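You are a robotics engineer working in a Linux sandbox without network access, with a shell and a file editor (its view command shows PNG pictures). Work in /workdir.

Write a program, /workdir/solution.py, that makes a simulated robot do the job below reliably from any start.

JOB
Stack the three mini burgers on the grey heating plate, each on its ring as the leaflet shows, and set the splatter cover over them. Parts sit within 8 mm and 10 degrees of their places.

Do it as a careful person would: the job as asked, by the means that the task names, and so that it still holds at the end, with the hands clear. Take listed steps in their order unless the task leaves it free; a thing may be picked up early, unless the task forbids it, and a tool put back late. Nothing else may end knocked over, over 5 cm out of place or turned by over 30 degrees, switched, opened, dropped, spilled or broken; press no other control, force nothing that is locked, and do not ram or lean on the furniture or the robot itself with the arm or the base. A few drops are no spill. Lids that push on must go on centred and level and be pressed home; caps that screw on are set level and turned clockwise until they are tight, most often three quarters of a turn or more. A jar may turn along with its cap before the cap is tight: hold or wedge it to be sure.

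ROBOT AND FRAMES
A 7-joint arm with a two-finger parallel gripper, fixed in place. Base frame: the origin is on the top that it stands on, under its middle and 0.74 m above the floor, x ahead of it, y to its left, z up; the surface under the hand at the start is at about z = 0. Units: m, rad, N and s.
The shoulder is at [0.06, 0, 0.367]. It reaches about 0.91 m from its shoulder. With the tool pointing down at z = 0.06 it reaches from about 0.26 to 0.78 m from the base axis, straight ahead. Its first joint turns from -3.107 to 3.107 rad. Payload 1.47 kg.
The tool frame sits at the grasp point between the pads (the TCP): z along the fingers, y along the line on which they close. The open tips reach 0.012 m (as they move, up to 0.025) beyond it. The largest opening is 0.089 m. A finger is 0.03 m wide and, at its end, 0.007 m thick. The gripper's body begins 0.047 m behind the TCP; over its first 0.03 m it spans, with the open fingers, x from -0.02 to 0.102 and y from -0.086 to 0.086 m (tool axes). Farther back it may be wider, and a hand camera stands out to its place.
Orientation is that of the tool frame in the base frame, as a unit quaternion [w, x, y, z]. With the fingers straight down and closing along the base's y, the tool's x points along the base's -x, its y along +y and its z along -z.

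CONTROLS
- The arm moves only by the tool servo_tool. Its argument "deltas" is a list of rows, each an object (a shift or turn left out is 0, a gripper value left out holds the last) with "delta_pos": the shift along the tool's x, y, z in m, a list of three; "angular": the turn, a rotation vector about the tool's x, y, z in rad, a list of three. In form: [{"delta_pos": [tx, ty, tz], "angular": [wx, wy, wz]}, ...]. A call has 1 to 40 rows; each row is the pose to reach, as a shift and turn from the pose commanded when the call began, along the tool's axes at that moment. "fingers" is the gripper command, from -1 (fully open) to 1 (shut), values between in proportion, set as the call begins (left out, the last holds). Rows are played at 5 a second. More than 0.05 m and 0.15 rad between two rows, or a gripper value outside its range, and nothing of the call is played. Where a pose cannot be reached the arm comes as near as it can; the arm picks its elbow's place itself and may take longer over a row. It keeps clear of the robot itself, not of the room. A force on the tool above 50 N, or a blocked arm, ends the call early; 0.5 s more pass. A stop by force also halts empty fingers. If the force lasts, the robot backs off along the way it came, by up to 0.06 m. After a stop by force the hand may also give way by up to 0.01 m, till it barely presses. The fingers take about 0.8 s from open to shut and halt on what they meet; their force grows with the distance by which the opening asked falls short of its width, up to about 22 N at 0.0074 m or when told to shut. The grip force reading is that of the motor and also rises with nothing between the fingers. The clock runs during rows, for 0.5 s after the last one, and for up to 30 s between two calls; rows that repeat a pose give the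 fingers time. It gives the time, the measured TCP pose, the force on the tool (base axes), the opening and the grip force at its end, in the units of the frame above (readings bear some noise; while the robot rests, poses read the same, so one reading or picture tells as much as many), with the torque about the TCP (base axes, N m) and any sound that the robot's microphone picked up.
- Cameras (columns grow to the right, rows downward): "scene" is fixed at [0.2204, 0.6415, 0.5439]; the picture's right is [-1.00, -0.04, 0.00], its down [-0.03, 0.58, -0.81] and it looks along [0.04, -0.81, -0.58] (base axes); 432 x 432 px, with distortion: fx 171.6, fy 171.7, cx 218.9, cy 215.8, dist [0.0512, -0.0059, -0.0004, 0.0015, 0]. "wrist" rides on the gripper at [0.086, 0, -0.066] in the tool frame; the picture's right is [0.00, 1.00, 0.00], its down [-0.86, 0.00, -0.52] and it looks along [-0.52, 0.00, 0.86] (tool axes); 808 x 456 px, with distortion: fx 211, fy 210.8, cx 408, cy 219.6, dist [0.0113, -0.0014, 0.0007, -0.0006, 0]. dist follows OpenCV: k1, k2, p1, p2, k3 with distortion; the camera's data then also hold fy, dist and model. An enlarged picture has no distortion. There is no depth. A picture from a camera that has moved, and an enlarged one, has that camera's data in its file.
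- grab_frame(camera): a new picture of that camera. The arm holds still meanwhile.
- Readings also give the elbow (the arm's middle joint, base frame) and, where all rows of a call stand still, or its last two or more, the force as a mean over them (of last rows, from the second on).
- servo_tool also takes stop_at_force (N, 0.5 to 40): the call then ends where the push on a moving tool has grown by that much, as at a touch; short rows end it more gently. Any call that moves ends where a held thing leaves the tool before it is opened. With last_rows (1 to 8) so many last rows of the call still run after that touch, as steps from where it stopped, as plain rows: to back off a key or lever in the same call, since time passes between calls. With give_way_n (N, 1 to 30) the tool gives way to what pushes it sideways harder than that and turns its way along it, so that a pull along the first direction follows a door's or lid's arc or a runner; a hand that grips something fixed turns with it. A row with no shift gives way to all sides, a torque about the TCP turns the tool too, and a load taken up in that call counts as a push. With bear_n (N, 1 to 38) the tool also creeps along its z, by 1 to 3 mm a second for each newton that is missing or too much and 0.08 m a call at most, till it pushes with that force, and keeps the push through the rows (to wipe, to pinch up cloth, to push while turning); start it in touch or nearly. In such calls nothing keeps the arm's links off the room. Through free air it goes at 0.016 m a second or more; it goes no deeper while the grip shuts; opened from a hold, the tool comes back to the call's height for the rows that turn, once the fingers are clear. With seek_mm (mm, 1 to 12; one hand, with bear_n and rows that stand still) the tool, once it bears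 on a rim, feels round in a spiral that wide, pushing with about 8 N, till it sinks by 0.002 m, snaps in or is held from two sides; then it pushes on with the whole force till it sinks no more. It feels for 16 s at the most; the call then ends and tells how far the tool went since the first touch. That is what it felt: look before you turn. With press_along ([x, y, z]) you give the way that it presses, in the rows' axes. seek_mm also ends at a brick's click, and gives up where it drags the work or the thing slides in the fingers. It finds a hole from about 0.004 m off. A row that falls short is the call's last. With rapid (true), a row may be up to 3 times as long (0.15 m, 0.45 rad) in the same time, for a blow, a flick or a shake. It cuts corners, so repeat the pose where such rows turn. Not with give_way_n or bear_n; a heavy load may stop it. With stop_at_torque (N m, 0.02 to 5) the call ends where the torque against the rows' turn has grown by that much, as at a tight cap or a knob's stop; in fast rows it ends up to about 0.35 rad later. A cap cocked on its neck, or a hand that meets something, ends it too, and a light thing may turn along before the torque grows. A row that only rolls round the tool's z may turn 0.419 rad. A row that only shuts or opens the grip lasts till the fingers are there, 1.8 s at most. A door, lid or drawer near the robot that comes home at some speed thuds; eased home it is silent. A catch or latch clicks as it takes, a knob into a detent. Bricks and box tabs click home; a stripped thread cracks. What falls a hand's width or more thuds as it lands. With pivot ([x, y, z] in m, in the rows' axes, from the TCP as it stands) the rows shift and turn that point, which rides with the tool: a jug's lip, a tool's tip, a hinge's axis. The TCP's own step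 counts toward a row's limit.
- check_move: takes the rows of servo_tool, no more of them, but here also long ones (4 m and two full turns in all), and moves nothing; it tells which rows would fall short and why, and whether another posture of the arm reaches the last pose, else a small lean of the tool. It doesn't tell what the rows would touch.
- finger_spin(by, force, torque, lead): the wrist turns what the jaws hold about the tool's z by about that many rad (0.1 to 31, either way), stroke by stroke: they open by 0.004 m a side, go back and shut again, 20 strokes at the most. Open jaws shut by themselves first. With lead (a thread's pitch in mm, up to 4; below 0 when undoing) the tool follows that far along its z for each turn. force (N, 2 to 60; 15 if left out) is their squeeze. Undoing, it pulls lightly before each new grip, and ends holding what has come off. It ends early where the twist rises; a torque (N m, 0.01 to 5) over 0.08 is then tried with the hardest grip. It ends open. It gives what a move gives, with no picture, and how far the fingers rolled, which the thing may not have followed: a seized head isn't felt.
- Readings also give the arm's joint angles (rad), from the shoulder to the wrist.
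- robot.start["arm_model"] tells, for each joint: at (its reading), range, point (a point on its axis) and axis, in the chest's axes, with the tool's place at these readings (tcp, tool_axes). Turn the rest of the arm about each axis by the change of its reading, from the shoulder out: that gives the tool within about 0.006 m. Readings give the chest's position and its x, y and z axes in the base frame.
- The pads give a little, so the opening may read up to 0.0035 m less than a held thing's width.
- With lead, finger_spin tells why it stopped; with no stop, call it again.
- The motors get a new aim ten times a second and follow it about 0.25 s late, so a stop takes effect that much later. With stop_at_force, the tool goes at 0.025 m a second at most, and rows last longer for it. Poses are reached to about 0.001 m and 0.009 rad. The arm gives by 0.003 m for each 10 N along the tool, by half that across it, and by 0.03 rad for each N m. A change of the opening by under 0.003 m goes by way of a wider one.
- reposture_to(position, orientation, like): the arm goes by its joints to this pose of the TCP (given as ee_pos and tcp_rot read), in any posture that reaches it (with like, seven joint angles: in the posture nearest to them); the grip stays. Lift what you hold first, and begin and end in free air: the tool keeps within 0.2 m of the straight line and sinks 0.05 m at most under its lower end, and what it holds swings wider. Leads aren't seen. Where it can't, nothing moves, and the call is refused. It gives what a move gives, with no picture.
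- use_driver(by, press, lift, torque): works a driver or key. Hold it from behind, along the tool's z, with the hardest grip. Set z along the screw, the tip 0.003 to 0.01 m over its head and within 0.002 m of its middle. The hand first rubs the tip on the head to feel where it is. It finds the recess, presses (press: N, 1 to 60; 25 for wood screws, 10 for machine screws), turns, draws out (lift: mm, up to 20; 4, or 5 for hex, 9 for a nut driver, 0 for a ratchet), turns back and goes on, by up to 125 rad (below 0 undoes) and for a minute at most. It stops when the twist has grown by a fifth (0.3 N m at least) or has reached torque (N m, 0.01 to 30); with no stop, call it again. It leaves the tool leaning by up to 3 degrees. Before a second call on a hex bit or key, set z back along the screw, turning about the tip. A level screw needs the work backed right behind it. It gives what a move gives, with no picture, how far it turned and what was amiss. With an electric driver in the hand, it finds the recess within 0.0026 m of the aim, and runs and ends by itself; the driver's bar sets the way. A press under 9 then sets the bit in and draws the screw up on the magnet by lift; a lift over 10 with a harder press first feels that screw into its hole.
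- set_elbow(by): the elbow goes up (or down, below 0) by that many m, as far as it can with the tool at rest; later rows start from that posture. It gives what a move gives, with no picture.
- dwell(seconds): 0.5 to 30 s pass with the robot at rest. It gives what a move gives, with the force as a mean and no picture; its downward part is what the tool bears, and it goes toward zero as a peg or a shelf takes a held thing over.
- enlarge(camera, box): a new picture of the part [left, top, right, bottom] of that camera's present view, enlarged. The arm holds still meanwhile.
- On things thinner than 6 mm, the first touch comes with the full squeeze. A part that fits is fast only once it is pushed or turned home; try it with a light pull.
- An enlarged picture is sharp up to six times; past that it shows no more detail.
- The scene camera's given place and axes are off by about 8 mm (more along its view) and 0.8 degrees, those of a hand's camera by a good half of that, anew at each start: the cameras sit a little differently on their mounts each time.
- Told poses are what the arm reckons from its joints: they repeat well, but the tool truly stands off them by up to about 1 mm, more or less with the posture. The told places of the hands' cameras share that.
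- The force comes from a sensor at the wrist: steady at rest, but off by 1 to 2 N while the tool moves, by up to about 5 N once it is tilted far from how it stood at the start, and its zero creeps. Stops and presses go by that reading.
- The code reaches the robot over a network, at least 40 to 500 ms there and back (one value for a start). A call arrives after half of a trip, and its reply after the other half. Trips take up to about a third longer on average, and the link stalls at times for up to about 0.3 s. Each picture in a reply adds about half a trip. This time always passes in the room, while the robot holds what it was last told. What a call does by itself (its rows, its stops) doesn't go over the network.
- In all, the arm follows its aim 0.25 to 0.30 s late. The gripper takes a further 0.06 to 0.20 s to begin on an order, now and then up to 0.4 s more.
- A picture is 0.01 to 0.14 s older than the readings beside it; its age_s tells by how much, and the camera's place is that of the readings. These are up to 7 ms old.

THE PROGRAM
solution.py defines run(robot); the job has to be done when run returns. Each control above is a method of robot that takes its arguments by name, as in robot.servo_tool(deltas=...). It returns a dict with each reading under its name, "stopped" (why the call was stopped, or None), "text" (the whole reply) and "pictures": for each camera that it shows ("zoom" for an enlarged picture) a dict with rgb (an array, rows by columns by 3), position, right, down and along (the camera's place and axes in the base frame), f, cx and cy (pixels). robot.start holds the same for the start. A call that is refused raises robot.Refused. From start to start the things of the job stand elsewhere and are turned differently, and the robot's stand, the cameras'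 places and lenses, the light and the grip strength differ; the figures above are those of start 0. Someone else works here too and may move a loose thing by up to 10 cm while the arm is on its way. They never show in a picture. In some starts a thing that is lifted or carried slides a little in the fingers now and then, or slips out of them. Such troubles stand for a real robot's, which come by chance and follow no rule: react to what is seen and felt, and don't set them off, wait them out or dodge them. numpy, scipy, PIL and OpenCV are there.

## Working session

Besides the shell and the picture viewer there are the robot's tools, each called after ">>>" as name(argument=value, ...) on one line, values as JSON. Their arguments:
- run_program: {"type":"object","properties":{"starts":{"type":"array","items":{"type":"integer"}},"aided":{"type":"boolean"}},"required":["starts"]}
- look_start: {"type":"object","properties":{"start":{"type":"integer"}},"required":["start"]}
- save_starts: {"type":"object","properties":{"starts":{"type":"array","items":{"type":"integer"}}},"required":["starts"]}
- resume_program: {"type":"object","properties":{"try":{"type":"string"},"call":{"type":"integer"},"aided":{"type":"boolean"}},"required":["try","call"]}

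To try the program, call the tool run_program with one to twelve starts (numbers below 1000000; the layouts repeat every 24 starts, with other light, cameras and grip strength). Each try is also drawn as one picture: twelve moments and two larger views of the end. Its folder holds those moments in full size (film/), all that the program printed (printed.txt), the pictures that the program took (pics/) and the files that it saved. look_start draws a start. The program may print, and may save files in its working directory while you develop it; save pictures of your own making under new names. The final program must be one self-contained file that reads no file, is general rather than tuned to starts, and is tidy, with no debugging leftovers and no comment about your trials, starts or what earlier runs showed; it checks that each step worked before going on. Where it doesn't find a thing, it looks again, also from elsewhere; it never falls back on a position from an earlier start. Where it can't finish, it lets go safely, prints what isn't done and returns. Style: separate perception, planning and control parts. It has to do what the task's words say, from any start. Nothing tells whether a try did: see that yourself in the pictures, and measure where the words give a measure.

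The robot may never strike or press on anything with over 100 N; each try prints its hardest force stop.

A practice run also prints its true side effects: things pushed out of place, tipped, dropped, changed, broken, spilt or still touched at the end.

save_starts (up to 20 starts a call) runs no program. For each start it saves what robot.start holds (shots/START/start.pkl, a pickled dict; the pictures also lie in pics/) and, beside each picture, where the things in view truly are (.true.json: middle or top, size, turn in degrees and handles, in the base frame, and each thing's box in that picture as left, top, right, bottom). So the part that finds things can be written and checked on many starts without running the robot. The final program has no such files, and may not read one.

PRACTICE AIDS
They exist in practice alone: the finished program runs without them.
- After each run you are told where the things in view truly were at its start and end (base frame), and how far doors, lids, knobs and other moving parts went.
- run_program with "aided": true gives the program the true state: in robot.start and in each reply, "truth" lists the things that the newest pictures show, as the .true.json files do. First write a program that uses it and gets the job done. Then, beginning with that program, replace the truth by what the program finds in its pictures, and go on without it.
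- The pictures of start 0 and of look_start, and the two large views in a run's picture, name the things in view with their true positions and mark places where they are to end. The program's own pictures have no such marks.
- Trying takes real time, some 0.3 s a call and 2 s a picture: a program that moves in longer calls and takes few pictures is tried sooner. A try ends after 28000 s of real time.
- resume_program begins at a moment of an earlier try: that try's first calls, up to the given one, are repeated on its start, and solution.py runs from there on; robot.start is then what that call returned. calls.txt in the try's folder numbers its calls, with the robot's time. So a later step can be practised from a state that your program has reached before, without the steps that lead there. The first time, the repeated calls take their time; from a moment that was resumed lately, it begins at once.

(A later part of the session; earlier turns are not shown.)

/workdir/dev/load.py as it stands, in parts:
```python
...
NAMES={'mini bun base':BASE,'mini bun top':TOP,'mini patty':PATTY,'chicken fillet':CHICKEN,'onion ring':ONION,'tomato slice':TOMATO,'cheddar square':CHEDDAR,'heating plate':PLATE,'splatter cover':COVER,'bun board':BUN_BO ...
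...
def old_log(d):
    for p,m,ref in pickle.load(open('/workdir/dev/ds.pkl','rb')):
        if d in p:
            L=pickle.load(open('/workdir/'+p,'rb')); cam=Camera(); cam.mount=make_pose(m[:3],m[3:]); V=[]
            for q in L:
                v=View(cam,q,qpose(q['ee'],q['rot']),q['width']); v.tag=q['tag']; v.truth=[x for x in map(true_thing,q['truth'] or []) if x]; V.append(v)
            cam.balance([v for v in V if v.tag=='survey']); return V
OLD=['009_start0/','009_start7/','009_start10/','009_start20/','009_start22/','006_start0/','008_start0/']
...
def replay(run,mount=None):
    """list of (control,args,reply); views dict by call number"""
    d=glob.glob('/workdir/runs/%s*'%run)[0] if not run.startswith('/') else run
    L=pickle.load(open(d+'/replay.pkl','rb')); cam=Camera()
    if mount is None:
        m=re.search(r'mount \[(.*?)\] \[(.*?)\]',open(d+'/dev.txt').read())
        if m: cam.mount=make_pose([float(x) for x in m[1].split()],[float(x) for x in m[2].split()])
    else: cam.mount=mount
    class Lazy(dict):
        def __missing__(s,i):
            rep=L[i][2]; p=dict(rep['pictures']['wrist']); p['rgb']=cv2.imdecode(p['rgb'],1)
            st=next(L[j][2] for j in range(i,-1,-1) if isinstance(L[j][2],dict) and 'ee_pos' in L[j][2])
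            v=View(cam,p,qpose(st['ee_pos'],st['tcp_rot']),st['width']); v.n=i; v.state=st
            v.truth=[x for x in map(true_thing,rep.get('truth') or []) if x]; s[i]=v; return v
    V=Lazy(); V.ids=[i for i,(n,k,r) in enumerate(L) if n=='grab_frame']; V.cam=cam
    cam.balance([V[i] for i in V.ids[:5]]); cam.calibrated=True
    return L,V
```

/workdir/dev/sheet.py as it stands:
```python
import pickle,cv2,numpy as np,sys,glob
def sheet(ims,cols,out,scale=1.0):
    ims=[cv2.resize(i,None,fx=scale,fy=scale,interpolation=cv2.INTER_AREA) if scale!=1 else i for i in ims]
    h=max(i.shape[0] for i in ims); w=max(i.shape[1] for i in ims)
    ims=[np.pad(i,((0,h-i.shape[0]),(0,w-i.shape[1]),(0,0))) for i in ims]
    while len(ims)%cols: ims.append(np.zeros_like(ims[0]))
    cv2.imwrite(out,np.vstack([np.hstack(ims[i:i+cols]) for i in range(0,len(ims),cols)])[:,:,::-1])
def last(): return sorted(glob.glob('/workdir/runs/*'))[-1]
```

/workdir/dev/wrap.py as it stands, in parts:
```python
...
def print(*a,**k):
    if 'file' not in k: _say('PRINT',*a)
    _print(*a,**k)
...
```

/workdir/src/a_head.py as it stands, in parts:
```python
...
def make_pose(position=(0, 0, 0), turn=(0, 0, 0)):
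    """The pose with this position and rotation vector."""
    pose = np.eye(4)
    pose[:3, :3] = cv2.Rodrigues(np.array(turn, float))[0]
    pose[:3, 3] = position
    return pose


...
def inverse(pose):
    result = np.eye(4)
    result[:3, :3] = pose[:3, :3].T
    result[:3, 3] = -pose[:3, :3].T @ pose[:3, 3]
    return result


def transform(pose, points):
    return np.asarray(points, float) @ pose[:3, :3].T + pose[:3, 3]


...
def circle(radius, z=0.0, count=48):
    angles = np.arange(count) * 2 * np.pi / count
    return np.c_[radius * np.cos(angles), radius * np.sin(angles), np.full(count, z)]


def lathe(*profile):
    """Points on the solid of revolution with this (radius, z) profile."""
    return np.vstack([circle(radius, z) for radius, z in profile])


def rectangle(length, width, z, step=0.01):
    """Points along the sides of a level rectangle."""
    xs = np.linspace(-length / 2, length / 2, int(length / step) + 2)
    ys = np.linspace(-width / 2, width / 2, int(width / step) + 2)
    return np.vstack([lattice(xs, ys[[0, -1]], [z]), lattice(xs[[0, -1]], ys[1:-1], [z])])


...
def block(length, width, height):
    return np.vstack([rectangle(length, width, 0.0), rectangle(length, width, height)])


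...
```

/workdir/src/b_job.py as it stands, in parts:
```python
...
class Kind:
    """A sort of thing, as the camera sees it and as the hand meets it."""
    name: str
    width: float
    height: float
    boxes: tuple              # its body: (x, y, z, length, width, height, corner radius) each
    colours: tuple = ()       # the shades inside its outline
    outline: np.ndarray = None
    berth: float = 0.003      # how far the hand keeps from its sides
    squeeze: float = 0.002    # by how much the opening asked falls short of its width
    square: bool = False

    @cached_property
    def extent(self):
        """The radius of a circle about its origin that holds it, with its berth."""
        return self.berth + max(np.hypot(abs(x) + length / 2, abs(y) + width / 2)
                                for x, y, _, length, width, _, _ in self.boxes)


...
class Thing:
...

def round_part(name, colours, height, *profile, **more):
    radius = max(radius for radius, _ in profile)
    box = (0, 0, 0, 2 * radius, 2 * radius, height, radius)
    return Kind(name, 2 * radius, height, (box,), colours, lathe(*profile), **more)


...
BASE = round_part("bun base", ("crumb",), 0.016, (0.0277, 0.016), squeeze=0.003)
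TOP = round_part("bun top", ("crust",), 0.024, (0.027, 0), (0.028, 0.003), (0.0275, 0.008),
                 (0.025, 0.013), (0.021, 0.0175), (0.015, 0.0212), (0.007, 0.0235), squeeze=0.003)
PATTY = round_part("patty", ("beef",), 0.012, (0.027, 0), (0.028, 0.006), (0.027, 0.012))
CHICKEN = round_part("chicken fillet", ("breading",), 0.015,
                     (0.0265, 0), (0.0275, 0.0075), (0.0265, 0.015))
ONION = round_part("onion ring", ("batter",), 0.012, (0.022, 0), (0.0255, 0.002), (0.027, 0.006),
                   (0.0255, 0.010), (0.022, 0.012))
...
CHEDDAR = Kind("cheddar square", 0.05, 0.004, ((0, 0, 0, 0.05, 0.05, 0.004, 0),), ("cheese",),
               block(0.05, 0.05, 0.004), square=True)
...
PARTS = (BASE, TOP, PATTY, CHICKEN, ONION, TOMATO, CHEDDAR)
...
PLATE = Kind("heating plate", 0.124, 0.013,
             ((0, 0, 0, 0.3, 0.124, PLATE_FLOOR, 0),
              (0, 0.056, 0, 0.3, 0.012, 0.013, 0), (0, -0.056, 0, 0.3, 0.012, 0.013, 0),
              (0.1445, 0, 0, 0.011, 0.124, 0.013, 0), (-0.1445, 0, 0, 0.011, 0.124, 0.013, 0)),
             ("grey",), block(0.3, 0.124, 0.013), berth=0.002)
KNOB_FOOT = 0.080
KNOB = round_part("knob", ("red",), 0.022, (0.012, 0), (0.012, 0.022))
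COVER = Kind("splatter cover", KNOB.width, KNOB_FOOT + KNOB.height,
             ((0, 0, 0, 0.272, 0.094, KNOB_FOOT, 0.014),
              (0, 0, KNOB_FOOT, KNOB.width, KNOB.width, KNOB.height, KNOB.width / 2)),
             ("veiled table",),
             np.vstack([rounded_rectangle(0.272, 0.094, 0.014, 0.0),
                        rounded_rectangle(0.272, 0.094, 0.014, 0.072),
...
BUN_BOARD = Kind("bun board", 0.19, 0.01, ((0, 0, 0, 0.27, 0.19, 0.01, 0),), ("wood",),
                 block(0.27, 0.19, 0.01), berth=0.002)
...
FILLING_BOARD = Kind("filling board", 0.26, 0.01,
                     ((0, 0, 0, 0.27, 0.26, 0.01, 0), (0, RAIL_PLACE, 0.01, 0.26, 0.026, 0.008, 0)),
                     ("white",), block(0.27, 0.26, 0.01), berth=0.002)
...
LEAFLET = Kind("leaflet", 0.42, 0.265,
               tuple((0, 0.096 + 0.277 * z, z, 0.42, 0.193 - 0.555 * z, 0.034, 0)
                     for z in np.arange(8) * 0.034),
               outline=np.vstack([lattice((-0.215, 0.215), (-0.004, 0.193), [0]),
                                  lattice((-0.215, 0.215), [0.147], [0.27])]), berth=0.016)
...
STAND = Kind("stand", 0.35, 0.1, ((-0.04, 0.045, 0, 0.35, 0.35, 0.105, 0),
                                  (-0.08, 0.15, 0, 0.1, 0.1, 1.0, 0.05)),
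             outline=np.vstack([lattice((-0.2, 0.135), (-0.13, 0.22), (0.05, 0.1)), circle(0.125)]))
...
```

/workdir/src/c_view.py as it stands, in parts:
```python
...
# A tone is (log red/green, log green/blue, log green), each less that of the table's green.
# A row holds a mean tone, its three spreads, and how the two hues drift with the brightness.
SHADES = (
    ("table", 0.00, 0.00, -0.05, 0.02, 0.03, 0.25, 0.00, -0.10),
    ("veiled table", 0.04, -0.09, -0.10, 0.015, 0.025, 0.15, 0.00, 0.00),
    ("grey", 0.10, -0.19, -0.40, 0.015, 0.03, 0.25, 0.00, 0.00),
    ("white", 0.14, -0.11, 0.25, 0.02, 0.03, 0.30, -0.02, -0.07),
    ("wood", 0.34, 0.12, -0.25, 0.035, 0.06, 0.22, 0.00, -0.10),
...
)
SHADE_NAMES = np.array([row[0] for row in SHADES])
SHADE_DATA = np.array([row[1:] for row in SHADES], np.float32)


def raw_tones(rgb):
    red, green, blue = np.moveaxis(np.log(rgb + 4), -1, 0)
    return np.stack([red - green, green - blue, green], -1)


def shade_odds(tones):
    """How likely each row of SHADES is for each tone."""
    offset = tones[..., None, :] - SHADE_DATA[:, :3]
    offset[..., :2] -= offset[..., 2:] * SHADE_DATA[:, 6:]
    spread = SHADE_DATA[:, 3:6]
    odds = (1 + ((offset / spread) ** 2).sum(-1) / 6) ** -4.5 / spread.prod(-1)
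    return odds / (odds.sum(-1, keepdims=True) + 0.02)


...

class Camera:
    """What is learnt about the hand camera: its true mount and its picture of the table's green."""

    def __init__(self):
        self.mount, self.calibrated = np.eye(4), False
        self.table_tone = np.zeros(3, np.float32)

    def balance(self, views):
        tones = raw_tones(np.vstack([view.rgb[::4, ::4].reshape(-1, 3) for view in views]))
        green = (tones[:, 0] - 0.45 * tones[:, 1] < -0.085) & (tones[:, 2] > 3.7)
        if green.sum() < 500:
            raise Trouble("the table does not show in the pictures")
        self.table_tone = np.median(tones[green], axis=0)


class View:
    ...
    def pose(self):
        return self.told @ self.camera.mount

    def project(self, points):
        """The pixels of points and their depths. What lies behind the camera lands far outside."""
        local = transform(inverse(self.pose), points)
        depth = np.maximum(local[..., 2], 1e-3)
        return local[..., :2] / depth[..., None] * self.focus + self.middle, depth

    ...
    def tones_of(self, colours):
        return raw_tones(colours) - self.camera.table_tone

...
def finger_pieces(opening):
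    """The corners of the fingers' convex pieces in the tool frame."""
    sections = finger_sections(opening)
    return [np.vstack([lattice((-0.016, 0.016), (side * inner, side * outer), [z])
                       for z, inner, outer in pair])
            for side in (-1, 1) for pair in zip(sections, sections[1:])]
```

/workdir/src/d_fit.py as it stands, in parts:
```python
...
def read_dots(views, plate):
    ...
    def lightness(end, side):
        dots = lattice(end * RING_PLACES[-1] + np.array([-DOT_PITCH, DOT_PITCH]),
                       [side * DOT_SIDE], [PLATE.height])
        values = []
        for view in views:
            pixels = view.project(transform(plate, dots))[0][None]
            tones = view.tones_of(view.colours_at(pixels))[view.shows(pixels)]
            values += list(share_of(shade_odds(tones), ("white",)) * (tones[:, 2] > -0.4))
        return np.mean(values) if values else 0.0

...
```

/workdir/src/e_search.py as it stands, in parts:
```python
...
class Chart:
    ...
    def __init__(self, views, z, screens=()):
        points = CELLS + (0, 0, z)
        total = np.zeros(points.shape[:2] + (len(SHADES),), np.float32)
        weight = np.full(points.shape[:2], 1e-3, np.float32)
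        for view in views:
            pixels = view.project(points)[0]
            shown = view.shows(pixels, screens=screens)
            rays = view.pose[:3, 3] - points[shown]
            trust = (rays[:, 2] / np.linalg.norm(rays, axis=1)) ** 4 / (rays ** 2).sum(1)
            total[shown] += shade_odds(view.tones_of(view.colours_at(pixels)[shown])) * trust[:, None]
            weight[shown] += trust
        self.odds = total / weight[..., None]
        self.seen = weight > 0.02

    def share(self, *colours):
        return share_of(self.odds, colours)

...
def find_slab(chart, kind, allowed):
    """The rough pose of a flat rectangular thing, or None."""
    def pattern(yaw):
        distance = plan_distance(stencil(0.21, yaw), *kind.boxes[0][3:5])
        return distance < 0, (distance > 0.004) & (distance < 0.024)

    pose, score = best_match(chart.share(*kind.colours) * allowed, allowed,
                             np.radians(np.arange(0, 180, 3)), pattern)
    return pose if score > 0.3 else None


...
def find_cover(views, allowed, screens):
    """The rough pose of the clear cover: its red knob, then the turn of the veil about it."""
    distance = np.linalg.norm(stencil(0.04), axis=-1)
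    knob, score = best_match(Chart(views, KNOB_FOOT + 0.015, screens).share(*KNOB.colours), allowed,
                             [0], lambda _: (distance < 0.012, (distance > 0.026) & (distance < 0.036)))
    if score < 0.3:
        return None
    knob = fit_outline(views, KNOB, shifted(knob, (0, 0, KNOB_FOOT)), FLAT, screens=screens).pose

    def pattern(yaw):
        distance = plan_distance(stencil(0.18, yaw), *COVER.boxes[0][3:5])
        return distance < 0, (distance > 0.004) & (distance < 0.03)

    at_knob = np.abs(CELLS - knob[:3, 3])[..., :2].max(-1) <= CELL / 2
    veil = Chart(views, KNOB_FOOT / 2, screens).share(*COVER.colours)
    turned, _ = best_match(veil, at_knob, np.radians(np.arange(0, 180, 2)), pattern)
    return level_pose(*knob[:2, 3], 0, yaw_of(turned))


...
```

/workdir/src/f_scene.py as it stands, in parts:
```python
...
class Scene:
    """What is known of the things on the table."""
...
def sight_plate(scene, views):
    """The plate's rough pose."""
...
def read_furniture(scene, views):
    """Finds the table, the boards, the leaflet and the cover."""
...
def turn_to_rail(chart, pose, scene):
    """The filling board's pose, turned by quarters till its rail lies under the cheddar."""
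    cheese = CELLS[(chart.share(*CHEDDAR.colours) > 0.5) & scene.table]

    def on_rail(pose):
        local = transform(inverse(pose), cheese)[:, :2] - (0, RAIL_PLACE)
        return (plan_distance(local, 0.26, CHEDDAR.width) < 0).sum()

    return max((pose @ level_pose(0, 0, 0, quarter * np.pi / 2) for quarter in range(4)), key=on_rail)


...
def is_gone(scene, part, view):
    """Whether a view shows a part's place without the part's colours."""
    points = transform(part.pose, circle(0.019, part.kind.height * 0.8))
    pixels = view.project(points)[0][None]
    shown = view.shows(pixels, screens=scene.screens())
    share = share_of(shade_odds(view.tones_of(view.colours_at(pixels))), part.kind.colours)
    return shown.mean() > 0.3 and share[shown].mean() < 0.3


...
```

View /tmp/o.png

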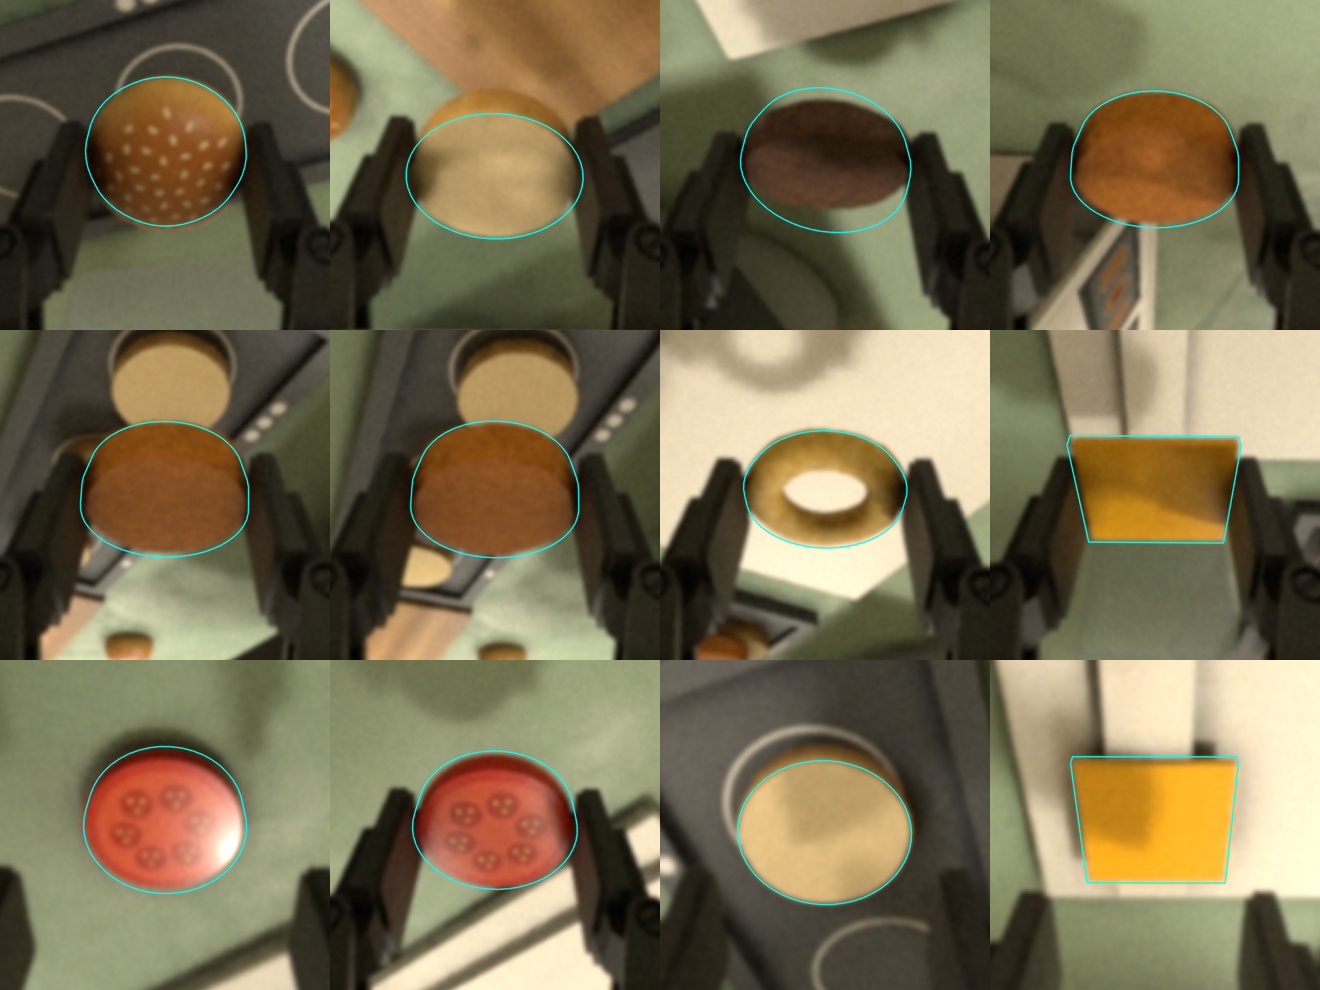

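```bash
cd /workdir
cat > dev/label.py <<'EOF'
"""labelled tones from views with truth -> dev/tones/<name>.pkl"""
exec(open('/workdir/dev/load.py').read())
rng=np.random.default_rng(0)
def hull_mask(v,P,grow=0):
    m=np.zeros(v.frame.shape,np.uint8); uv,d=v.project(P)
    if d.max()<0.002: return m
    cv2.fillConvexPoly(m,cv2.convexHull(np.clip(uv*8,-1e6,1e6).astype(np.int32)),1,8,3)
    if grow>0: m=cv2.dilate(m,np.ones((2*grow+1,)*2))
    if grow<0: m=cv2.erode(m,np.ones((-2*grow+1,)*2))
    return m
def body(t):
    k=t.kind
    if k in PARTS and t.tilt>3: return t.centre+np.vstack([circle(.032),circle(.025,.02),circle(.025,-.02)])
    if k is BASE: return transform(t.pose,lathe((.028,0),(.028,.016)))
    if k is FILLING_BOARD: return transform(t.pose,block(.27,.26,.018))
    return transform(t.pose,k.outline)
def label(v,known):
    out={}
    for t in v.truth:
        if t.kind not in PARTS: known[t.kind]=t
    T=[t for t in v.truth if t.kind in PARTS]; eye=v.pose[:3,3]
    free=cv2.erode(v.frame,np.ones((7,7)))>0.99
    hand=np.zeros_like(free)
    fing=np.zeros_like(free)
    for p in finger_pieces(v.opening): hand|=hull_mask(v,transform(v.tool,p),3)>0; fing|=hull_mask(v,transform(v.tool,p),-3)>0
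    H=v.frame.shape[0]; yy,xx=np.mgrid[:H,:v.frame.shape[1]]
    low=yy>v.project(transform(v.tool,[(0,0,-0.03)]))[0][0,1]
    def add(name,m,n=60):
        idx=np.argwhere(m)
        if len(idx)>=4:
            idx=idx[rng.choice(len(idx),min(n,len(idx)//2),replace=False)]; out.setdefault(name,[]).append(v.tones_of(v.rgb[idx[:,0],idx[:,1]]))
    add('black',fing&free&~low,40)
    free&=~low
    tall=hull_mask(v,transform(np.eye(4),STAND.outline),8)>0
    if LEAFLET in known: tall|=hull_mask(v,body(known[LEAFLET]),12)>0
    else: return out
    cov=np.zeros_like(free)
    if COVER in known:
        c=known[COVER]; knob=transform(c.pose@make_pose((0,0,KNOB_FOOT)),KNOB.outline)
        kn=hull_mask(v,knob,3)>0; cov=(hull_mask(v,body(c),4)>0)|kn
        add('red',(hull_mask(v,knob,-2)>0)&free&~tall&~hand)
    else: return out
    M=[hull_mask(v,body(t),2)>0 for t in T]
    for i,t in enumerate(T):
        if t.tilt>3 or np.linalg.norm(t.centre-eye)>0.55: continue
        held=abs(transform(inverse(v.tool),t.centre)-(0,0,.02)).max()<.015
        ok=free&~tall&~cov
        if not held: ok&=~hand
        for j,u in enumerate(T):
            if j!=i and (u.centre[2]>t.centre[2]+.003 or (abs(u.centre[2]-t.centre[2])<.02 and np.linalg.norm(u.centre[:2]-t.centre[:2])>.04 and np.linalg.norm(u.centre-eye)<np.linalg.norm(t.centre-eye))): ok&=~M[j]
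        m=hull_mask(v,transform(t.pose,t.kind.outline),-2)>0
        if t.kind is ONION: m&=~(hull_mask(v,transform(t.pose,circle(.0165,.008)),1)>0)
        if t.kind is TOP: m&=cv2.blur(v.rgb[...,2],(7,7))*1.12>v.rgb[...,2]
        n=150 if np.linalg.norm(t.centre-eye)<.25 else 40
        add(t.kind.colours[0],m&ok,n)
        if t.kind is BASE: add('side',(hull_mask(v,transform(t.pose,lathe((.024,0),(.027,.008),(.0277,.016))),-1)>0)&~(hull_mask(v,transform(t.pose,t.kind.outline),2)>0)&ok,n//3)
    parts=np.any(M,axis=0) if M else np.zeros_like(free)
    ok=free&~tall&~hand&~parts; slabs=np.zeros_like(free)
    for k,name in ((PLATE,'grey'),(BUN_BOARD,'wood'),(FILLING_BOARD,'white')):
        if k not in known: return out
        t=known[k]; slabs|=hull_mask(v,body(t),4)>0
        m=hull_mask(v,transform(t.pose,rectangle(k.boxes[0][3]-.004,k.boxes[0][4]-.004,.01)),-3)>0
        if k is PLATE:
            br=v.rgb[...,1]; m&=cv2.dilate((br>cv2.medianBlur(br.astype(np.uint8),15)*1.2).astype(np.uint8),np.ones((3,3)))==0
        add(name,m&ok&~cov,120)
    cs=np.array([known[k].pose[:3,3] for k in (PLATE,BUN_BOARD,FILLING_BOARD,COVER)])
    tab=hull_mask(v,np.vstack([p+circle(.1,count=8) for p in cs*(1,1,0)]))>0
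    if v.project(np.vstack([p+circle(.1,count=8) for p in cs*(1,1,0)]))[1].min()>0.01:
        add('table',tab&ok&~cov&~slabs,200)
    near=cv2.dilate(parts.astype(np.uint8),np.ones((13,13)))>0
    onT=[hull_mask(v,transform(t.pose,circle(.04)))>0 for t in T if t.pose[2,3]<.001]
    if onT: add('table',np.any(onT,axis=0)&ok&~cov&~slabs,100)
    add('veiled table',(hull_mask(v,body(known[COVER]),-3)>0)&~kn&ok&~slabs,100)
    return out
def run_views(name,views):
    known={}
    for v in views[:9]:
        for t in v.truth:
            if t.kind not in PARTS: known.setdefault(t.kind,t)
    D={}
    for v in views:
        for k,x in label(v,known).items(): D.setdefault(k,[]).extend(x)
    D={k:np.vstack(x) for k,x in D.items()}; pickle.dump(D,open('/workdir/dev/tones/%s.pkl'%name,'wb')); print(name,{k:len(x) for k,x in D.items()})
os.makedirs('/workdir/dev/tones',exist_ok=True)
for a in sys.argv[1:]:
    if a=='old':
        for d in OLD: run_views(d.strip('/'),old_log(d))
    else:
        for d in glob.glob('/workdir/runs/%s*'%a):
            L,V=replay(d); run_views(os.path.basename(d),[V[i] for i in V.ids])
EOF
time python dev/label.py old 010
cat > dev/tplot.py <<'EOF'
exec(open('/workdir/dev/load.py').read())
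COL={'table':(0,200,0),'veiled table':(0,255,200),'grey':(130,130,130),'white':(255,255,255),'wood':(160,110,60),'crumb':(255,230,150),'crust':(255,120,0),'side':(255,0,255),'breading':(200,60,0),'beef':(120,60,160),'batter':(200,200,0),'cheese':(255,200,0),'tomato':(255,60,60),'red':(255,0,120),'black':(60,60,255)}
im=np.zeros((700,1500,3),np.uint8); pts=[]
for f in glob.glob('/workdir/dev/tones/*.pkl'):
    for k,x in pickle.load(open(f,'rb')).items():
        for p in x[np.random.permutation(len(x))[:1200]]: pts.append((p,COL[k]))
for i in np.random.permutation(len(pts)):
    p,c=pts[i]
    for a,b in ((int(80+p[0]*480),int(580-p[1]*340)),(int(830+p[0]*480),int(170-p[2]*230))):
        if 0<=a<1500 and 0<=b<700: im[b,a]=c
for i,(k,c) in enumerate(COL.items()): cv2.putText(im,k,(600,20+18*i),0,.5,c,1)
cv2.imwrite('/tmp/o.png',im[...,::-1])
EOF
python dev/tplot.py
```

```text
009_start0 {'black': 680, 'beef': 1000, 'cheese': 1267, 'breading': 730, 'grey': 1537, 'red': 212, 'crust': 338, 'crumb': 350, 'side': 65, 'wood': 480, 'table': 1859, 'veiled table': 200, 'white': 360, 'tomato': 40}
009_start7 {'black': 480}
009_start10 {'black': 680}
009_start20 {'black': 680}
009_start22 {'black': 520}
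006_start0 {'black': 1240, 'red': 300, 'crust': 126, 'breading': 660, 'grey': 1680, 'wood': 564, 'beef': 1898, 'crumb': 40, 'side': 13, 'cheese': 2543, 'white': 1320, 'table': 3200, 'veiled table': 1000, 'batter': 80}
008_start0 {'black': 1200, 'beef': 230, 'breading': 80, 'cheese': 380, 'grey': 240, 'white': 240, 'table': 600, 'veiled table': 200, 'red': 19, 'tomato': 40, 'wood': 120}
010_start3 {'black': 5800}
real	0m7.147s
user	0m6.778s
sys	0m2.078s
```

View /tmp/o.png

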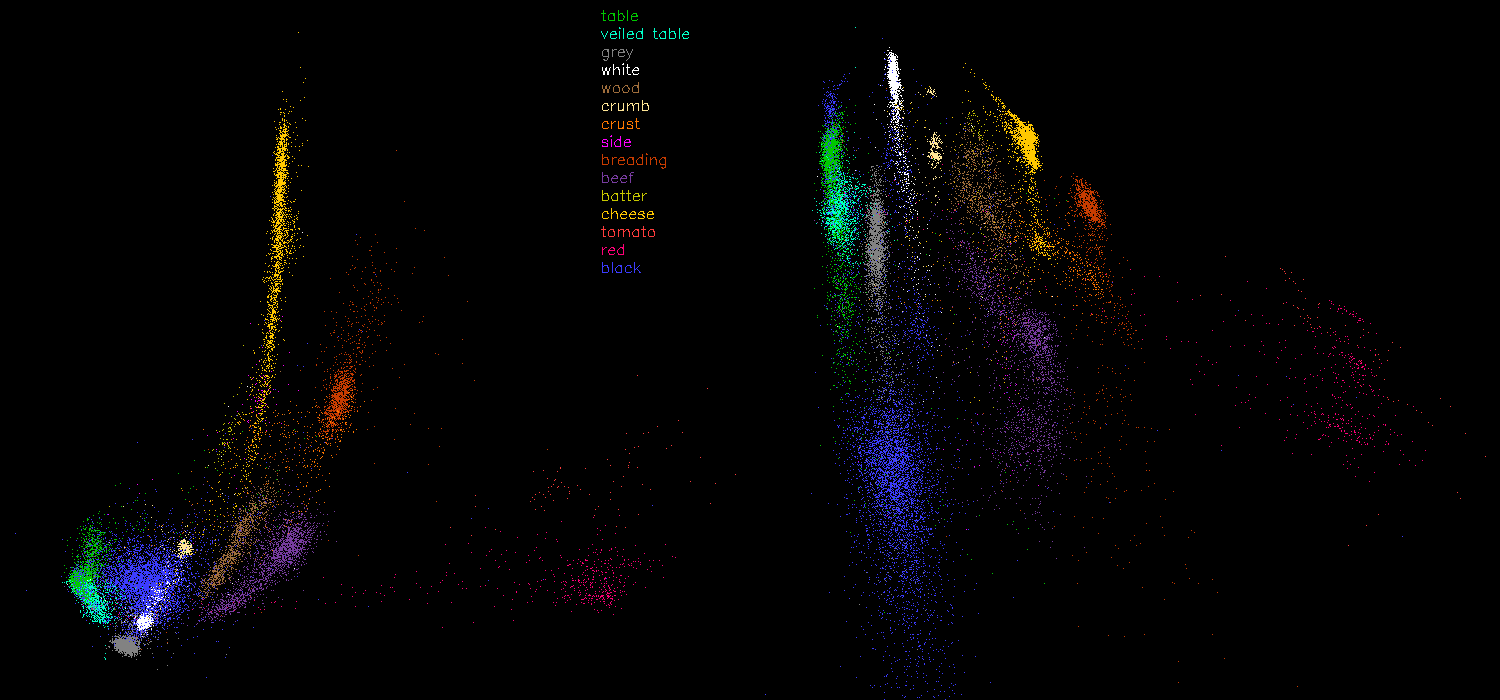

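```bash
cd /workdir && python - <<'EOF'
s=open('dev/label.py').read()
s=s.replace("    D={}\n    for v in views:","""    sc=Scene()
    try:
        sc.plate=Thing(PLATE,sight_plate(sc,views[:5])); read_furniture(sc,views[:9]); sc.leaflet.tilt=0; known.setdefault(LEAFLET,sc.leaflet)
        for b in sc.boards: known.setdefault(b.kind,b)
    except Trouble as e: print(e)
    D={}
    for v in views:""")
open('dev/label.py','w').write(s)
EOF
time python dev/label.py old 010 | cut -c1-330; python dev/tplot.py
```

```text
009_start0 {'black': 680, 'beef': 1000, 'cheese': 1267, 'breading': 730, 'grey': 1537, 'white': 1200, 'table': 4338, 'veiled table': 900, 'red': 212, 'wood': 1320, 'crust': 338, 'crumb': 350, 'side': 65, 'tomato': 40}
009_start7 {'black': 480}
009_start10 {'black': 680}
009_start20 {'black': 680}
009_start22 {'black': 520}
006_start0 {'black': 1240, 'red': 686, 'beef': 2338, 'cheese': 2983, 'breading': 780, 'grey': 2640, 'white': 2400, 'table': 7999, 'veiled table': 2500, 'crumb': 581, 'crust': 966, 'wood': 2004, 'side': 128, 'batter': 80}
008_start0 {'black': 1200, 'beef': 4159, 'cheese': 4230, 'breading': 930, 'batter': 35, 'grey': 2164, 'white': 2520, 'table': 6839, 'veiled table': 2217, 'red': 127, 'wood': 1320, 'crust': 530, 'crumb': 546, 'side': 113, 'tomato': 40}
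010_start3 {'black': 5800}
real	0m35.647s
user	0m35.692s
sys	0m1.974s
```

View /tmp/o.png

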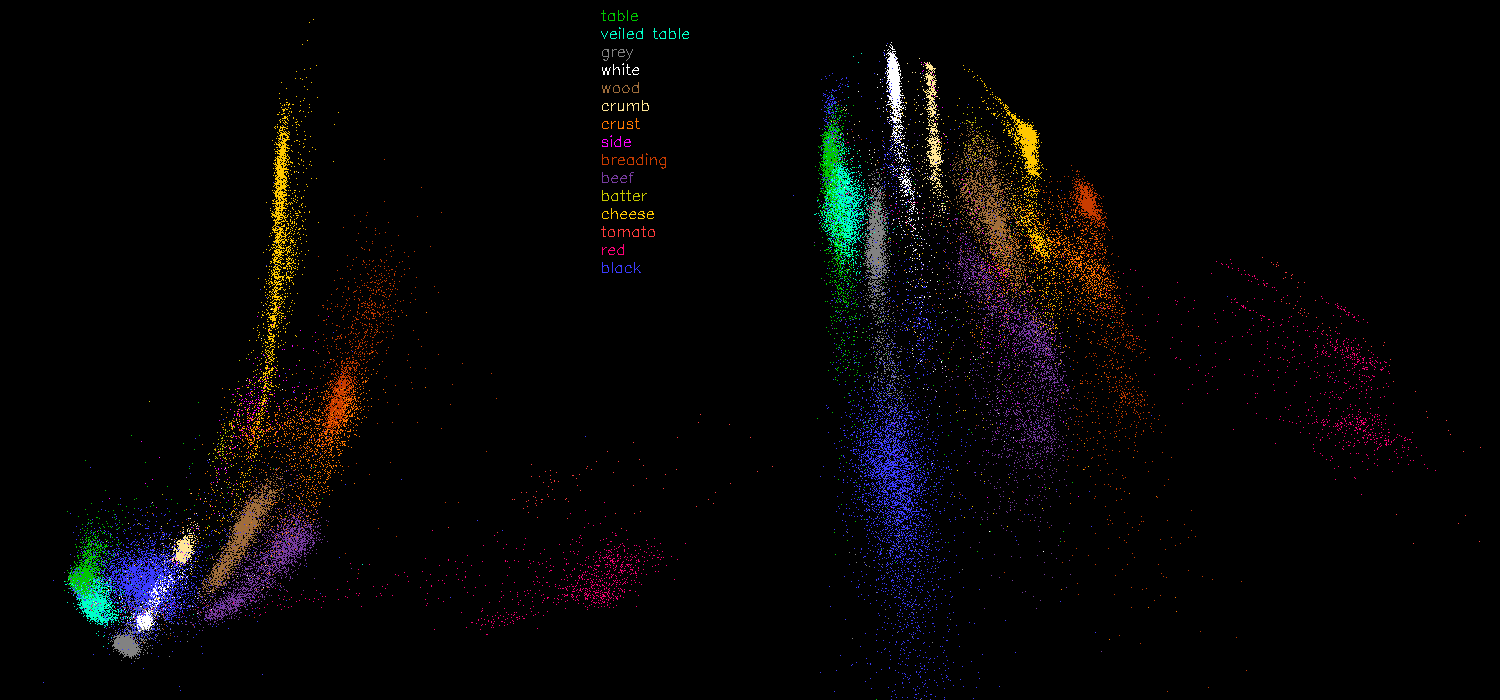

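```bash
cd /workdir && cat > /tmp/a.py <<'EOF'
exec(open('/workdir/dev/load.py').read())
L,V=replay('010')
for i in V.ids[:10]: print(i,sorted(set(t['name'] for t in L[i][2]['truth'] if t['name'] not in NAMES or NAMES[t['name']] not in PARTS)))
print([t for t in L[V.ids[2]][2]['truth'] if 'cover' in t['name']])
EOF
python /tmp/a.py; cat dev/truth.py
```

```text
5 ['heating plate']
7 ['heating plate']
9 ['heating plate']
12 ['heating plate']
15 ['heating plate']
17 ['heating plate']
19 ['heating plate']
21 ['heating plate']
23 ['heating plate']
26 ['heating plate']
[]
import json, numpy as np
def things(s):
    T={}
    for f in ['scene','wrist']:
        for x in json.load(open(f'/workdir/shots/{s}/pics/000_{f}.true.json'))['things']:
            T[(x['name'],tuple(x['centre']))]=x
    return list(T.values())
```

```bash
cd /workdir && sed -i 's/        for b in sc.boards: known.setdefault(b.kind,b)/        read_cover(sc,views[:9])\n        for b in sc.boards+[sc.cover]: known.setdefault(b.kind,b)/' dev/label.py && time python dev/label.py old 010 | cut -c1-330; python dev/tplot.py
```

```text
009_start0 {'black': 680, 'beef': 1000, 'cheese': 1267, 'breading': 730, 'grey': 1537, 'white': 1200, 'table': 4338, 'veiled table': 900, 'red': 212, 'wood': 1320, 'crust': 338, 'crumb': 350, 'side': 65, 'tomato': 40}
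009_start7 {'black': 480, 'white': 1354, 'table': 3897, 'beef': 780, 'batter': 172, 'grey': 1560, 'veiled table': 1000, 'red': 160, 'cheese': 459, 'tomato': 40, 'crust': 1430, 'wood': 1092, 'crumb': 1410, 'side': 236}
009_start10 {'black': 680, 'red': 333, 'breading': 430, 'batter': 403, 'grey': 1560, 'white': 1320, 'table': 4462, 'veiled table': 1000, 'tomato': 120, 'beef': 470, 'cheese': 240, 'wood': 1440, 'crumb': 790, 'crust': 796, 'side': 128}
009_start20 {'black': 680, 'red': 311, 'crumb': 1124, 'crust': 820, 'breading': 390, 'grey': 1320, 'wood': 1320, 'white': 1736, 'table': 3592, 'veiled table': 1000, 'cheese': 1720, 'tomato': 350, 'batter': 521, 'beef': 600, 'side': 162}
009_start22 {'black': 520, 'beef': 590, 'breading': 460, 'grey': 1628, 'white': 1558, 'table': 3380, 'cheese': 1500, 'tomato': 160, 'batter': 377, 'veiled table': 900, 'red': 275, 'wood': 1200, 'crust': 430, 'crumb': 700, 'side': 157}
006_start0 {'black': 1240, 'red': 686, 'beef': 2338, 'cheese': 2983, 'breading': 780, 'grey': 2640, 'white': 2400, 'table': 7999, 'veiled table': 2500, 'crumb': 581, 'crust': 966, 'wood': 2004, 'side': 128, 'batter': 80}
008_start0 {'black': 1200, 'beef': 4159, 'cheese': 4230, 'breading': 930, 'batter': 35, 'grey': 2164, 'white': 2520, 'table': 6839, 'veiled table': 2217, 'red': 127, 'wood': 1320, 'crust': 530, 'crumb': 546, 'side': 113, 'tomato': 40}
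010_start3 {'black': 5800, 'crumb': 15420, 'crust': 4721, 'grey': 13097, 'wood': 10526, 'table': 30426, 'veiled table': 11458, 'red': 1827, 'breading': 5055, 'cheese': 11636, 'white': 13940, 'beef': 8627, 'batter': 3072, 'side': 3364, 'tomato': 3420}
real	0m51.482s
user	0m51.509s
sys	0m2.133s
```

View /tmp/o.png

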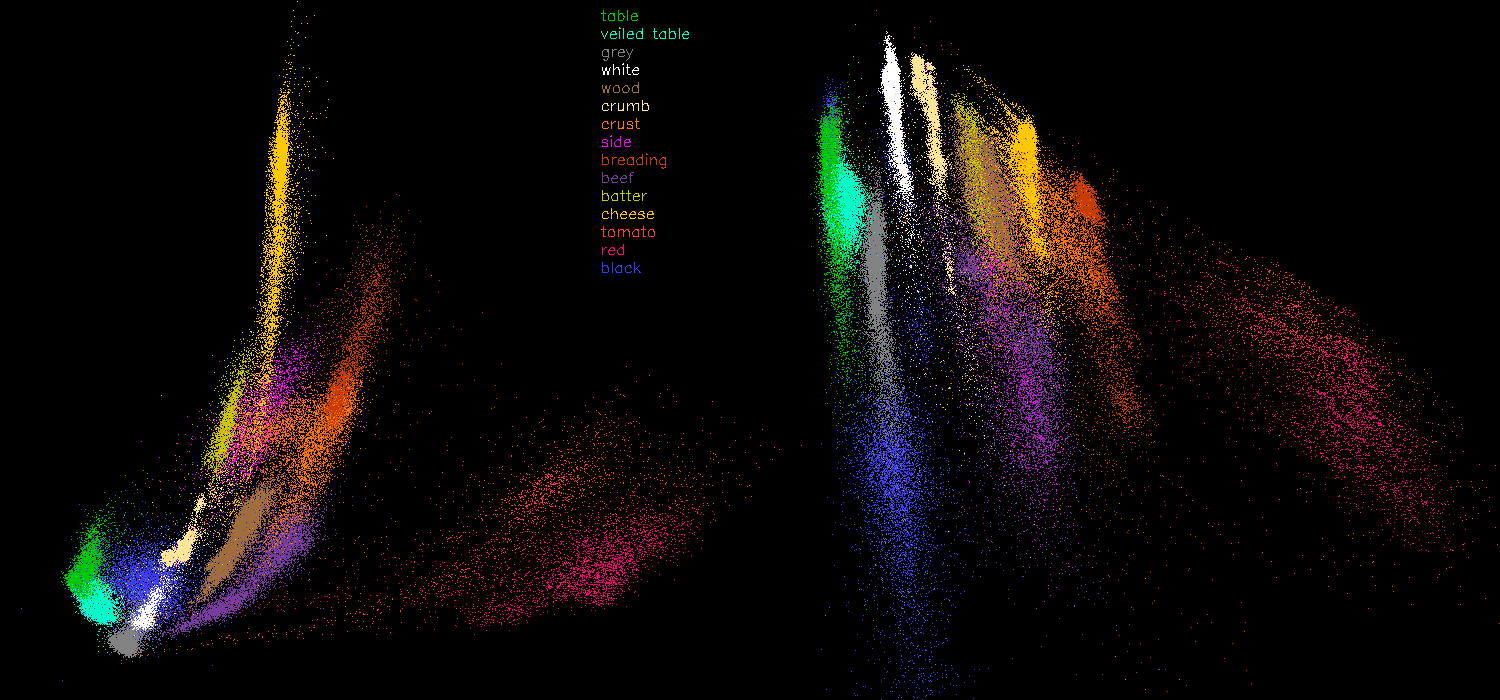

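```bash
cd /workdir && cat > dev/train.py <<'EOF'
"""fit SHADES by EM (student t) and write it into src/c_view.py"""
import numpy as np,glob,pickle,re
rng=np.random.default_rng(1)
K={'table':2,'veiled table':1,'grey':1,'white':2,'wood':2,'crumb':3,'crust':4,'breading':3,'beef':3,'batter':2,'cheese':3,'tomato':4,'red':2,'black':1}
PRIOR={'table':2,'grey':1.5,'white':1.5,'wood':1.5,'black':1,'veiled table':1}
D={k:[] for k in K}
for f in sorted(glob.glob('/workdir/dev/tones/*.pkl')):
    d=pickle.load(open(f,'rb'))
    if 'side' in d and 'crust' in d: d['crust']=np.vstack([d['crust'],d['side'][:len(d['crust'])//4]])
    if 'black' in d: d['black']=d['black'][d['black'][:,2]<-1.0]
    for k in K:
        if k in d and len(d[k])>20:
            x=d[k]; n=int(min(len(x),3000)**.75*8); D[k].append(x[rng.integers(len(x),size=n)])
rows=[]; nu=6
for k in K:
    x=np.vstack(D[k]).astype(float); x=x+rng.normal(size=x.shape)*(.008,.016,.07); x[:,:2]*=1+rng.normal(size=(len(x),1))*.025
    best=None
    for rep in range(4):
        mu=x[rng.choice(len(x),K[k])].copy(); S=np.array([np.cov(x.T)]*K[k]); w=np.ones(K[k])/K[k]
        for it in range(60):
            o=x[:,None]-mu; d2=np.einsum('nki,kij,nkj->nk',o,np.linalg.inv(S),o)
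            p=w*(1+d2/nu)**(-(nu+3)/2)/np.sqrt(np.linalg.det(S)); ll=np.log(p.sum(1)+1e-3).mean(); r=p/(p.sum(1,keepdims=True)+1e-3); u=r*(nu+3)/(nu+d2)
            w=r.sum(0)/r.sum(); mu=(u.T@x)/u.sum(0)[:,None]; o=x[:,None]-mu
            S=np.einsum('nk,nki,nkj->kij',u,o,o)/r.sum(0)[:,None,None]+np.diag([.005,.01,.04])**2
        if best is None or ll>best[0]: best=(ll,w,mu,S)
    _,w,mu,S=best
    for i in np.argsort(-mu[:,2]):
        P=[2,0,1]; Lc=np.linalg.cholesky(S[i][np.ix_(P,P)]); sp=np.diag(Lc); U=np.linalg.inv(Lc/sp)
        rows.append((k,max(.05,w[i]*PRIOR.get(k,1)),*mu[i],sp[1],sp[2],sp[0],-U[1,0],-U[2,0],-U[2,1]))
def fmt(r): return '    ("%s", %.2f, %.3f, %.3f, %.2f, %.3f, %.3f, %.2f, %.2f, %.2f, %.2f),'%r
s=open('/workdir/src/c_view.py').read()
s=re.sub(r'SHADES = \(\n.*?\n\)\n','SHADES = (\n'+'\n'.join(map(fmt,rows)).replace('-0.00,','0.00,').replace('-0.00)','0.00)')+'\n)\n',s,1,flags=re.S); open('/workdir/src/c_view.py','w').write(s)
exec(open('/workdir/dev/load.py').read())
for k in K:
    x=np.vstack(D[k]).astype(np.float32); sh=colour_shares(x); m=sh.mean(0); own=sh[:,COLOURS.index(k)]
    print('%-13s own %.2f  <.3: %.3f'%(k,own.mean(),(own<.3).mean()),{COLOURS[j]:round(float(m[j]),2) for j in np.argsort(-m)[:4] if COLOURS[j]!=k and m[j]>.015})
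EOF
python - <<'EOF'
import re
p='/workdir/src/c_view.py'; s=open(p).read()
s=s.replace('''# A row holds a mean tone, its three spreads, and how the two hues drift with the brightness.
''','''# A colour has one or more shades. A shade has a weight, a mean tone, three spreads and three
# drifts: of the first hue with the brightness, and of the second with brightness and first hue.
''')
a=s.index('SHADE_NAMES = '); b=s.index('def raw_tones')
s=s[:a]+'''SHADE_DATA = np.array([row[1:] for row in SHADES], np.float32)
COLOURS = list(dict.fromkeys(row[0] for row in SHADES))
SHADE_COLOURS = np.array([[row[0] == colour for colour in COLOURS] for row in SHADES], np.float32)


'''+s[b:]
a=s.index('def shade_odds'); b=s.index('class Camera')
s=s[:a]+'''def colour_shares(tones):
    """How likely each of the COLOURS is for each tone."""
    weight, mean, spread, drift = np.split(SHADE_DATA.T, [1, 4, 7])
    first, second, light = (tones[..., axis, None] - mean[axis] for axis in range(3))
    distance = ((light / spread[2]) ** 2 + ((first - drift[0] * light) / spread[0]) ** 2
                + ((second - drift[1] * light - drift[2] * first) / spread[1]) ** 2)
    odds = ((1 + distance / 6) ** -4.5 * (weight[0] / spread.prod(0))) @ SHADE_COLOURS
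    return odds / (odds.sum(-1, keepdims=True) + 0.02)


def share_of(shares, colour):
    return shares[..., COLOURS.index(colour)]


'''+s[b:]
open(p,'w').write(s)
for f in ('b_job','d_fit','e_search','f_scene'):
    p='/workdir/src/%s.py'%f; s=open(p).read()
    s=s.replace('shade_odds','colour_shares').replace('.colours_at','.RGBAT').replace('share(*kind.colours)','share(kind.colour)').replace('share(*KNOB.colours)','share(KNOB.colour)').replace('share(*COVER.colours)','share(COVER.colour)').replace('share(*CHEDDAR.colours)','share(CHEDDAR.colour)')
    s=s.replace('.colours','.colour').replace('.RGBAT','.colours_at').replace('("white",))','"white")').replace('len(SHADES)','len(COLOURS)')
    s=s.replace('''    def share(self, *colours):
        return share_of(self.odds, colours)''','''    def share(self, *colours):
        return sum(share_of(self.shares, colour) for colour in colours)''').replace('''        self.odds = total / weight[..., None]
        self.seen = weight > 0.02
''','''        self.shares = total / weight[..., None]
''')
    if f=='b_job':
        s=re.sub(r'\("([a-z ]+)",\)',r'"\1"',s).replace('colours: tuple = ()       # the shades inside its outline','colour: str = None        # what shows inside its outline').replace('name, colours, height','name, colour, height').replace('(box,), colours,','(box,), colour,')
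    open(p,'w').write(s)
EOF
time python dev/train.py; sed -n 8,45p src/c_view.py
```

```text
table         own 0.92  <.3: 0.021 {'veiled table': 0.06}
veiled table  own 0.84  <.3: 0.063 {'table': 0.15}
grey          own 0.93  <.3: 0.052 {'black': 0.07}
white         own 0.98  <.3: 0.011 {}
wood          own 0.98  <.3: 0.004 {}
crumb         own 0.97  <.3: 0.010 {}
crust         own 0.76  <.3: 0.100 {'breading': 0.12, 'wood': 0.04, 'batter': 0.04}
breading      own 0.86  <.3: 0.054 {'crust': 0.11}
beef          own 0.93  <.3: 0.035 {}
batter        own 0.95  <.3: 0.026 {'crust': 0.03}
cheese        own 0.93  <.3: 0.053 {'batter': 0.02, 'crust': 0.02}
tomato        own 0.90  <.3: 0.050 {'red': 0.08}
red           own 0.89  <.3: 0.047 {'tomato': 0.07}
black         own 0.94  <.3: 0.025 {'grey': 0.04}
# A colour has one or more shades. A shade has a weight, a mean tone, three spreads and three
# drifts: of the first hue with the brightness, and of the second with brightness and first hue.
SHADES = (
    ("table", 1.63, 0.002, -0.011, 0.00, 0.014, 0.026, 0.15, -0.01, -0.08, -0.35),
    ("table", 0.37, 0.023, 0.063, -0.42, 0.018, 0.034, 0.26, -0.03, -0.14, 0.22),
    ("veiled table", 1.00, 0.033, -0.069, -0.14, 0.019, 0.029, 0.12, -0.02, -0.08, -0.57),
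    ("grey", 1.50, 0.099, -0.178, -0.49, 0.016, 0.027, 0.26, -0.03, -0.07, 0.22),
    ("white", 1.19, 0.131, -0.119, 0.35, 0.012, 0.021, 0.13, -0.02, -0.05, 0.06),
    ("white", 0.31, 0.149, -0.070, 0.01, 0.015, 0.028, 0.20, -0.05, -0.08, 0.71),
    ("wood", 0.69, 0.303, 0.056, -0.03, 0.024, 0.034, 0.16, -0.08, 0.02, 1.49),
    ("wood", 0.81, 0.351, 0.179, -0.15, 0.021, 0.036, 0.18, -0.08, -0.04, 1.23),
    ("crumb", 0.50, 0.193, 0.067, 0.38, 0.016, 0.021, 0.11, -0.06, -0.03, 0.26),
    ("crumb", 0.42, 0.220, 0.099, 0.11, 0.014, 0.025, 0.16, -0.04, -0.07, 0.56),
    ("crumb", 0.08, 0.265, 0.236, -0.57, 0.023, 0.038, 0.25, -0.11, -0.09, 1.01),
    ("crust", 0.20, 0.441, 0.214, -0.13, 0.036, 0.057, 0.17, -0.16, -0.03, 1.57),
    ("crust", 0.32, 0.504, 0.431, -0.32, 0.037, 0.055, 0.17, -0.12, -0.08, 1.20),
    ("crust", 0.23, 0.412, 0.437, -0.33, 0.048, 0.049, 0.18, -0.09, -0.11, 0.73),
    ("crust", 0.24, 0.357, 0.464, -0.52, 0.050, 0.056, 0.27, -0.04, -0.17, 0.96),
    ("breading", 0.48, 0.533, 0.522, -0.16, 0.021, 0.045, 0.11, -0.05, -0.07, 1.18),
    ("breading", 0.05, 0.350, 0.208, -0.59, 0.121, 0.109, 0.66, -0.27, 0.07, 1.10),
    ("breading", 0.49, 0.582, 0.719, -0.74, 0.033, 0.100, 0.26, -0.07, -0.17, 2.17),
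    ("beef", 0.36, 0.293, -0.077, -0.48, 0.041, 0.028, 0.18, -0.15, -0.04, 0.57),
    ("beef", 0.57, 0.420, 0.104, -0.94, 0.042, 0.043, 0.24, -0.04, -0.10, 0.77),
    ("beef", 0.07, 0.280, 0.181, -1.14, 0.082, 0.061, 0.55, -0.26, -0.15, 0.28),
    ("batter", 0.43, 0.298, 0.416, 0.11, 0.017, 0.043, 0.14, -0.04, -0.09, 1.54),
    ("batter", 0.57, 0.315, 0.501, -0.14, 0.020, 0.056, 0.19, -0.06, -0.13, 2.41),
    ("cheese", 0.52, 0.416, 1.196, 0.04, 0.016, 0.106, 0.14, -0.02, -0.07, 3.05),
    ("cheese", 0.45, 0.402, 0.801, -0.06, 0.025, 0.131, 0.24, -0.09, -0.09, 5.58),
    ("cheese", 0.05, 0.246, 0.119, -0.12, 0.068, 0.050, 0.40, -0.06, -0.03, 2.17),
    ("tomato", 0.17, 0.671, -0.052, -0.29, 0.082, 0.035, 0.37, -0.52, 0.00, 0.37),
    ("tomato", 0.40, 0.970, 0.266, -0.65, 0.063, 0.055, 0.14, -0.23, -0.13, 0.83),
    ("tomato", 0.33, 1.028, 0.246, -0.81, 0.096, 0.094, 0.19, -0.53, -0.05, 0.24),
    ("tomato", 0.10, 1.131, 0.257, -1.41, 0.200, 0.072, 0.26, -0.32, -0.14, 0.22),
    ("red", 0.11, 0.552, -0.026, -0.54, 0.128, 0.040, 0.32, -0.84, -0.12, 0.02),
    ("red", 0.89, 1.072, 0.043, -1.04, 0.073, 0.043, 0.25, -0.26, -0.23, 0.09),
    ("black", 1.00, 0.140, 0.002, -1.42, 0.039, 0.055, 0.27, -0.04, -0.05, -0.12),
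)
SHADE_DATA = np.array([row[1:] for row in SHADES], np.float32)/workdir/dev/train.py:32: DeprecationWarning: 'count' is passed as positional argument
  s=re.sub(r'SHADES = \(\n.*?\n\)\n','SHADES = (\n'+'\n'.join(map(fmt,rows)).replace('-0.00,','0.00,').replace('-0.00)','0.00)')+'\n)\n',s,1,flags=re.S); open('/workdir/src/c_view.py','w').write(s)

real	0m13.253s
user	0m13.490s
sys	0m0.040s
```

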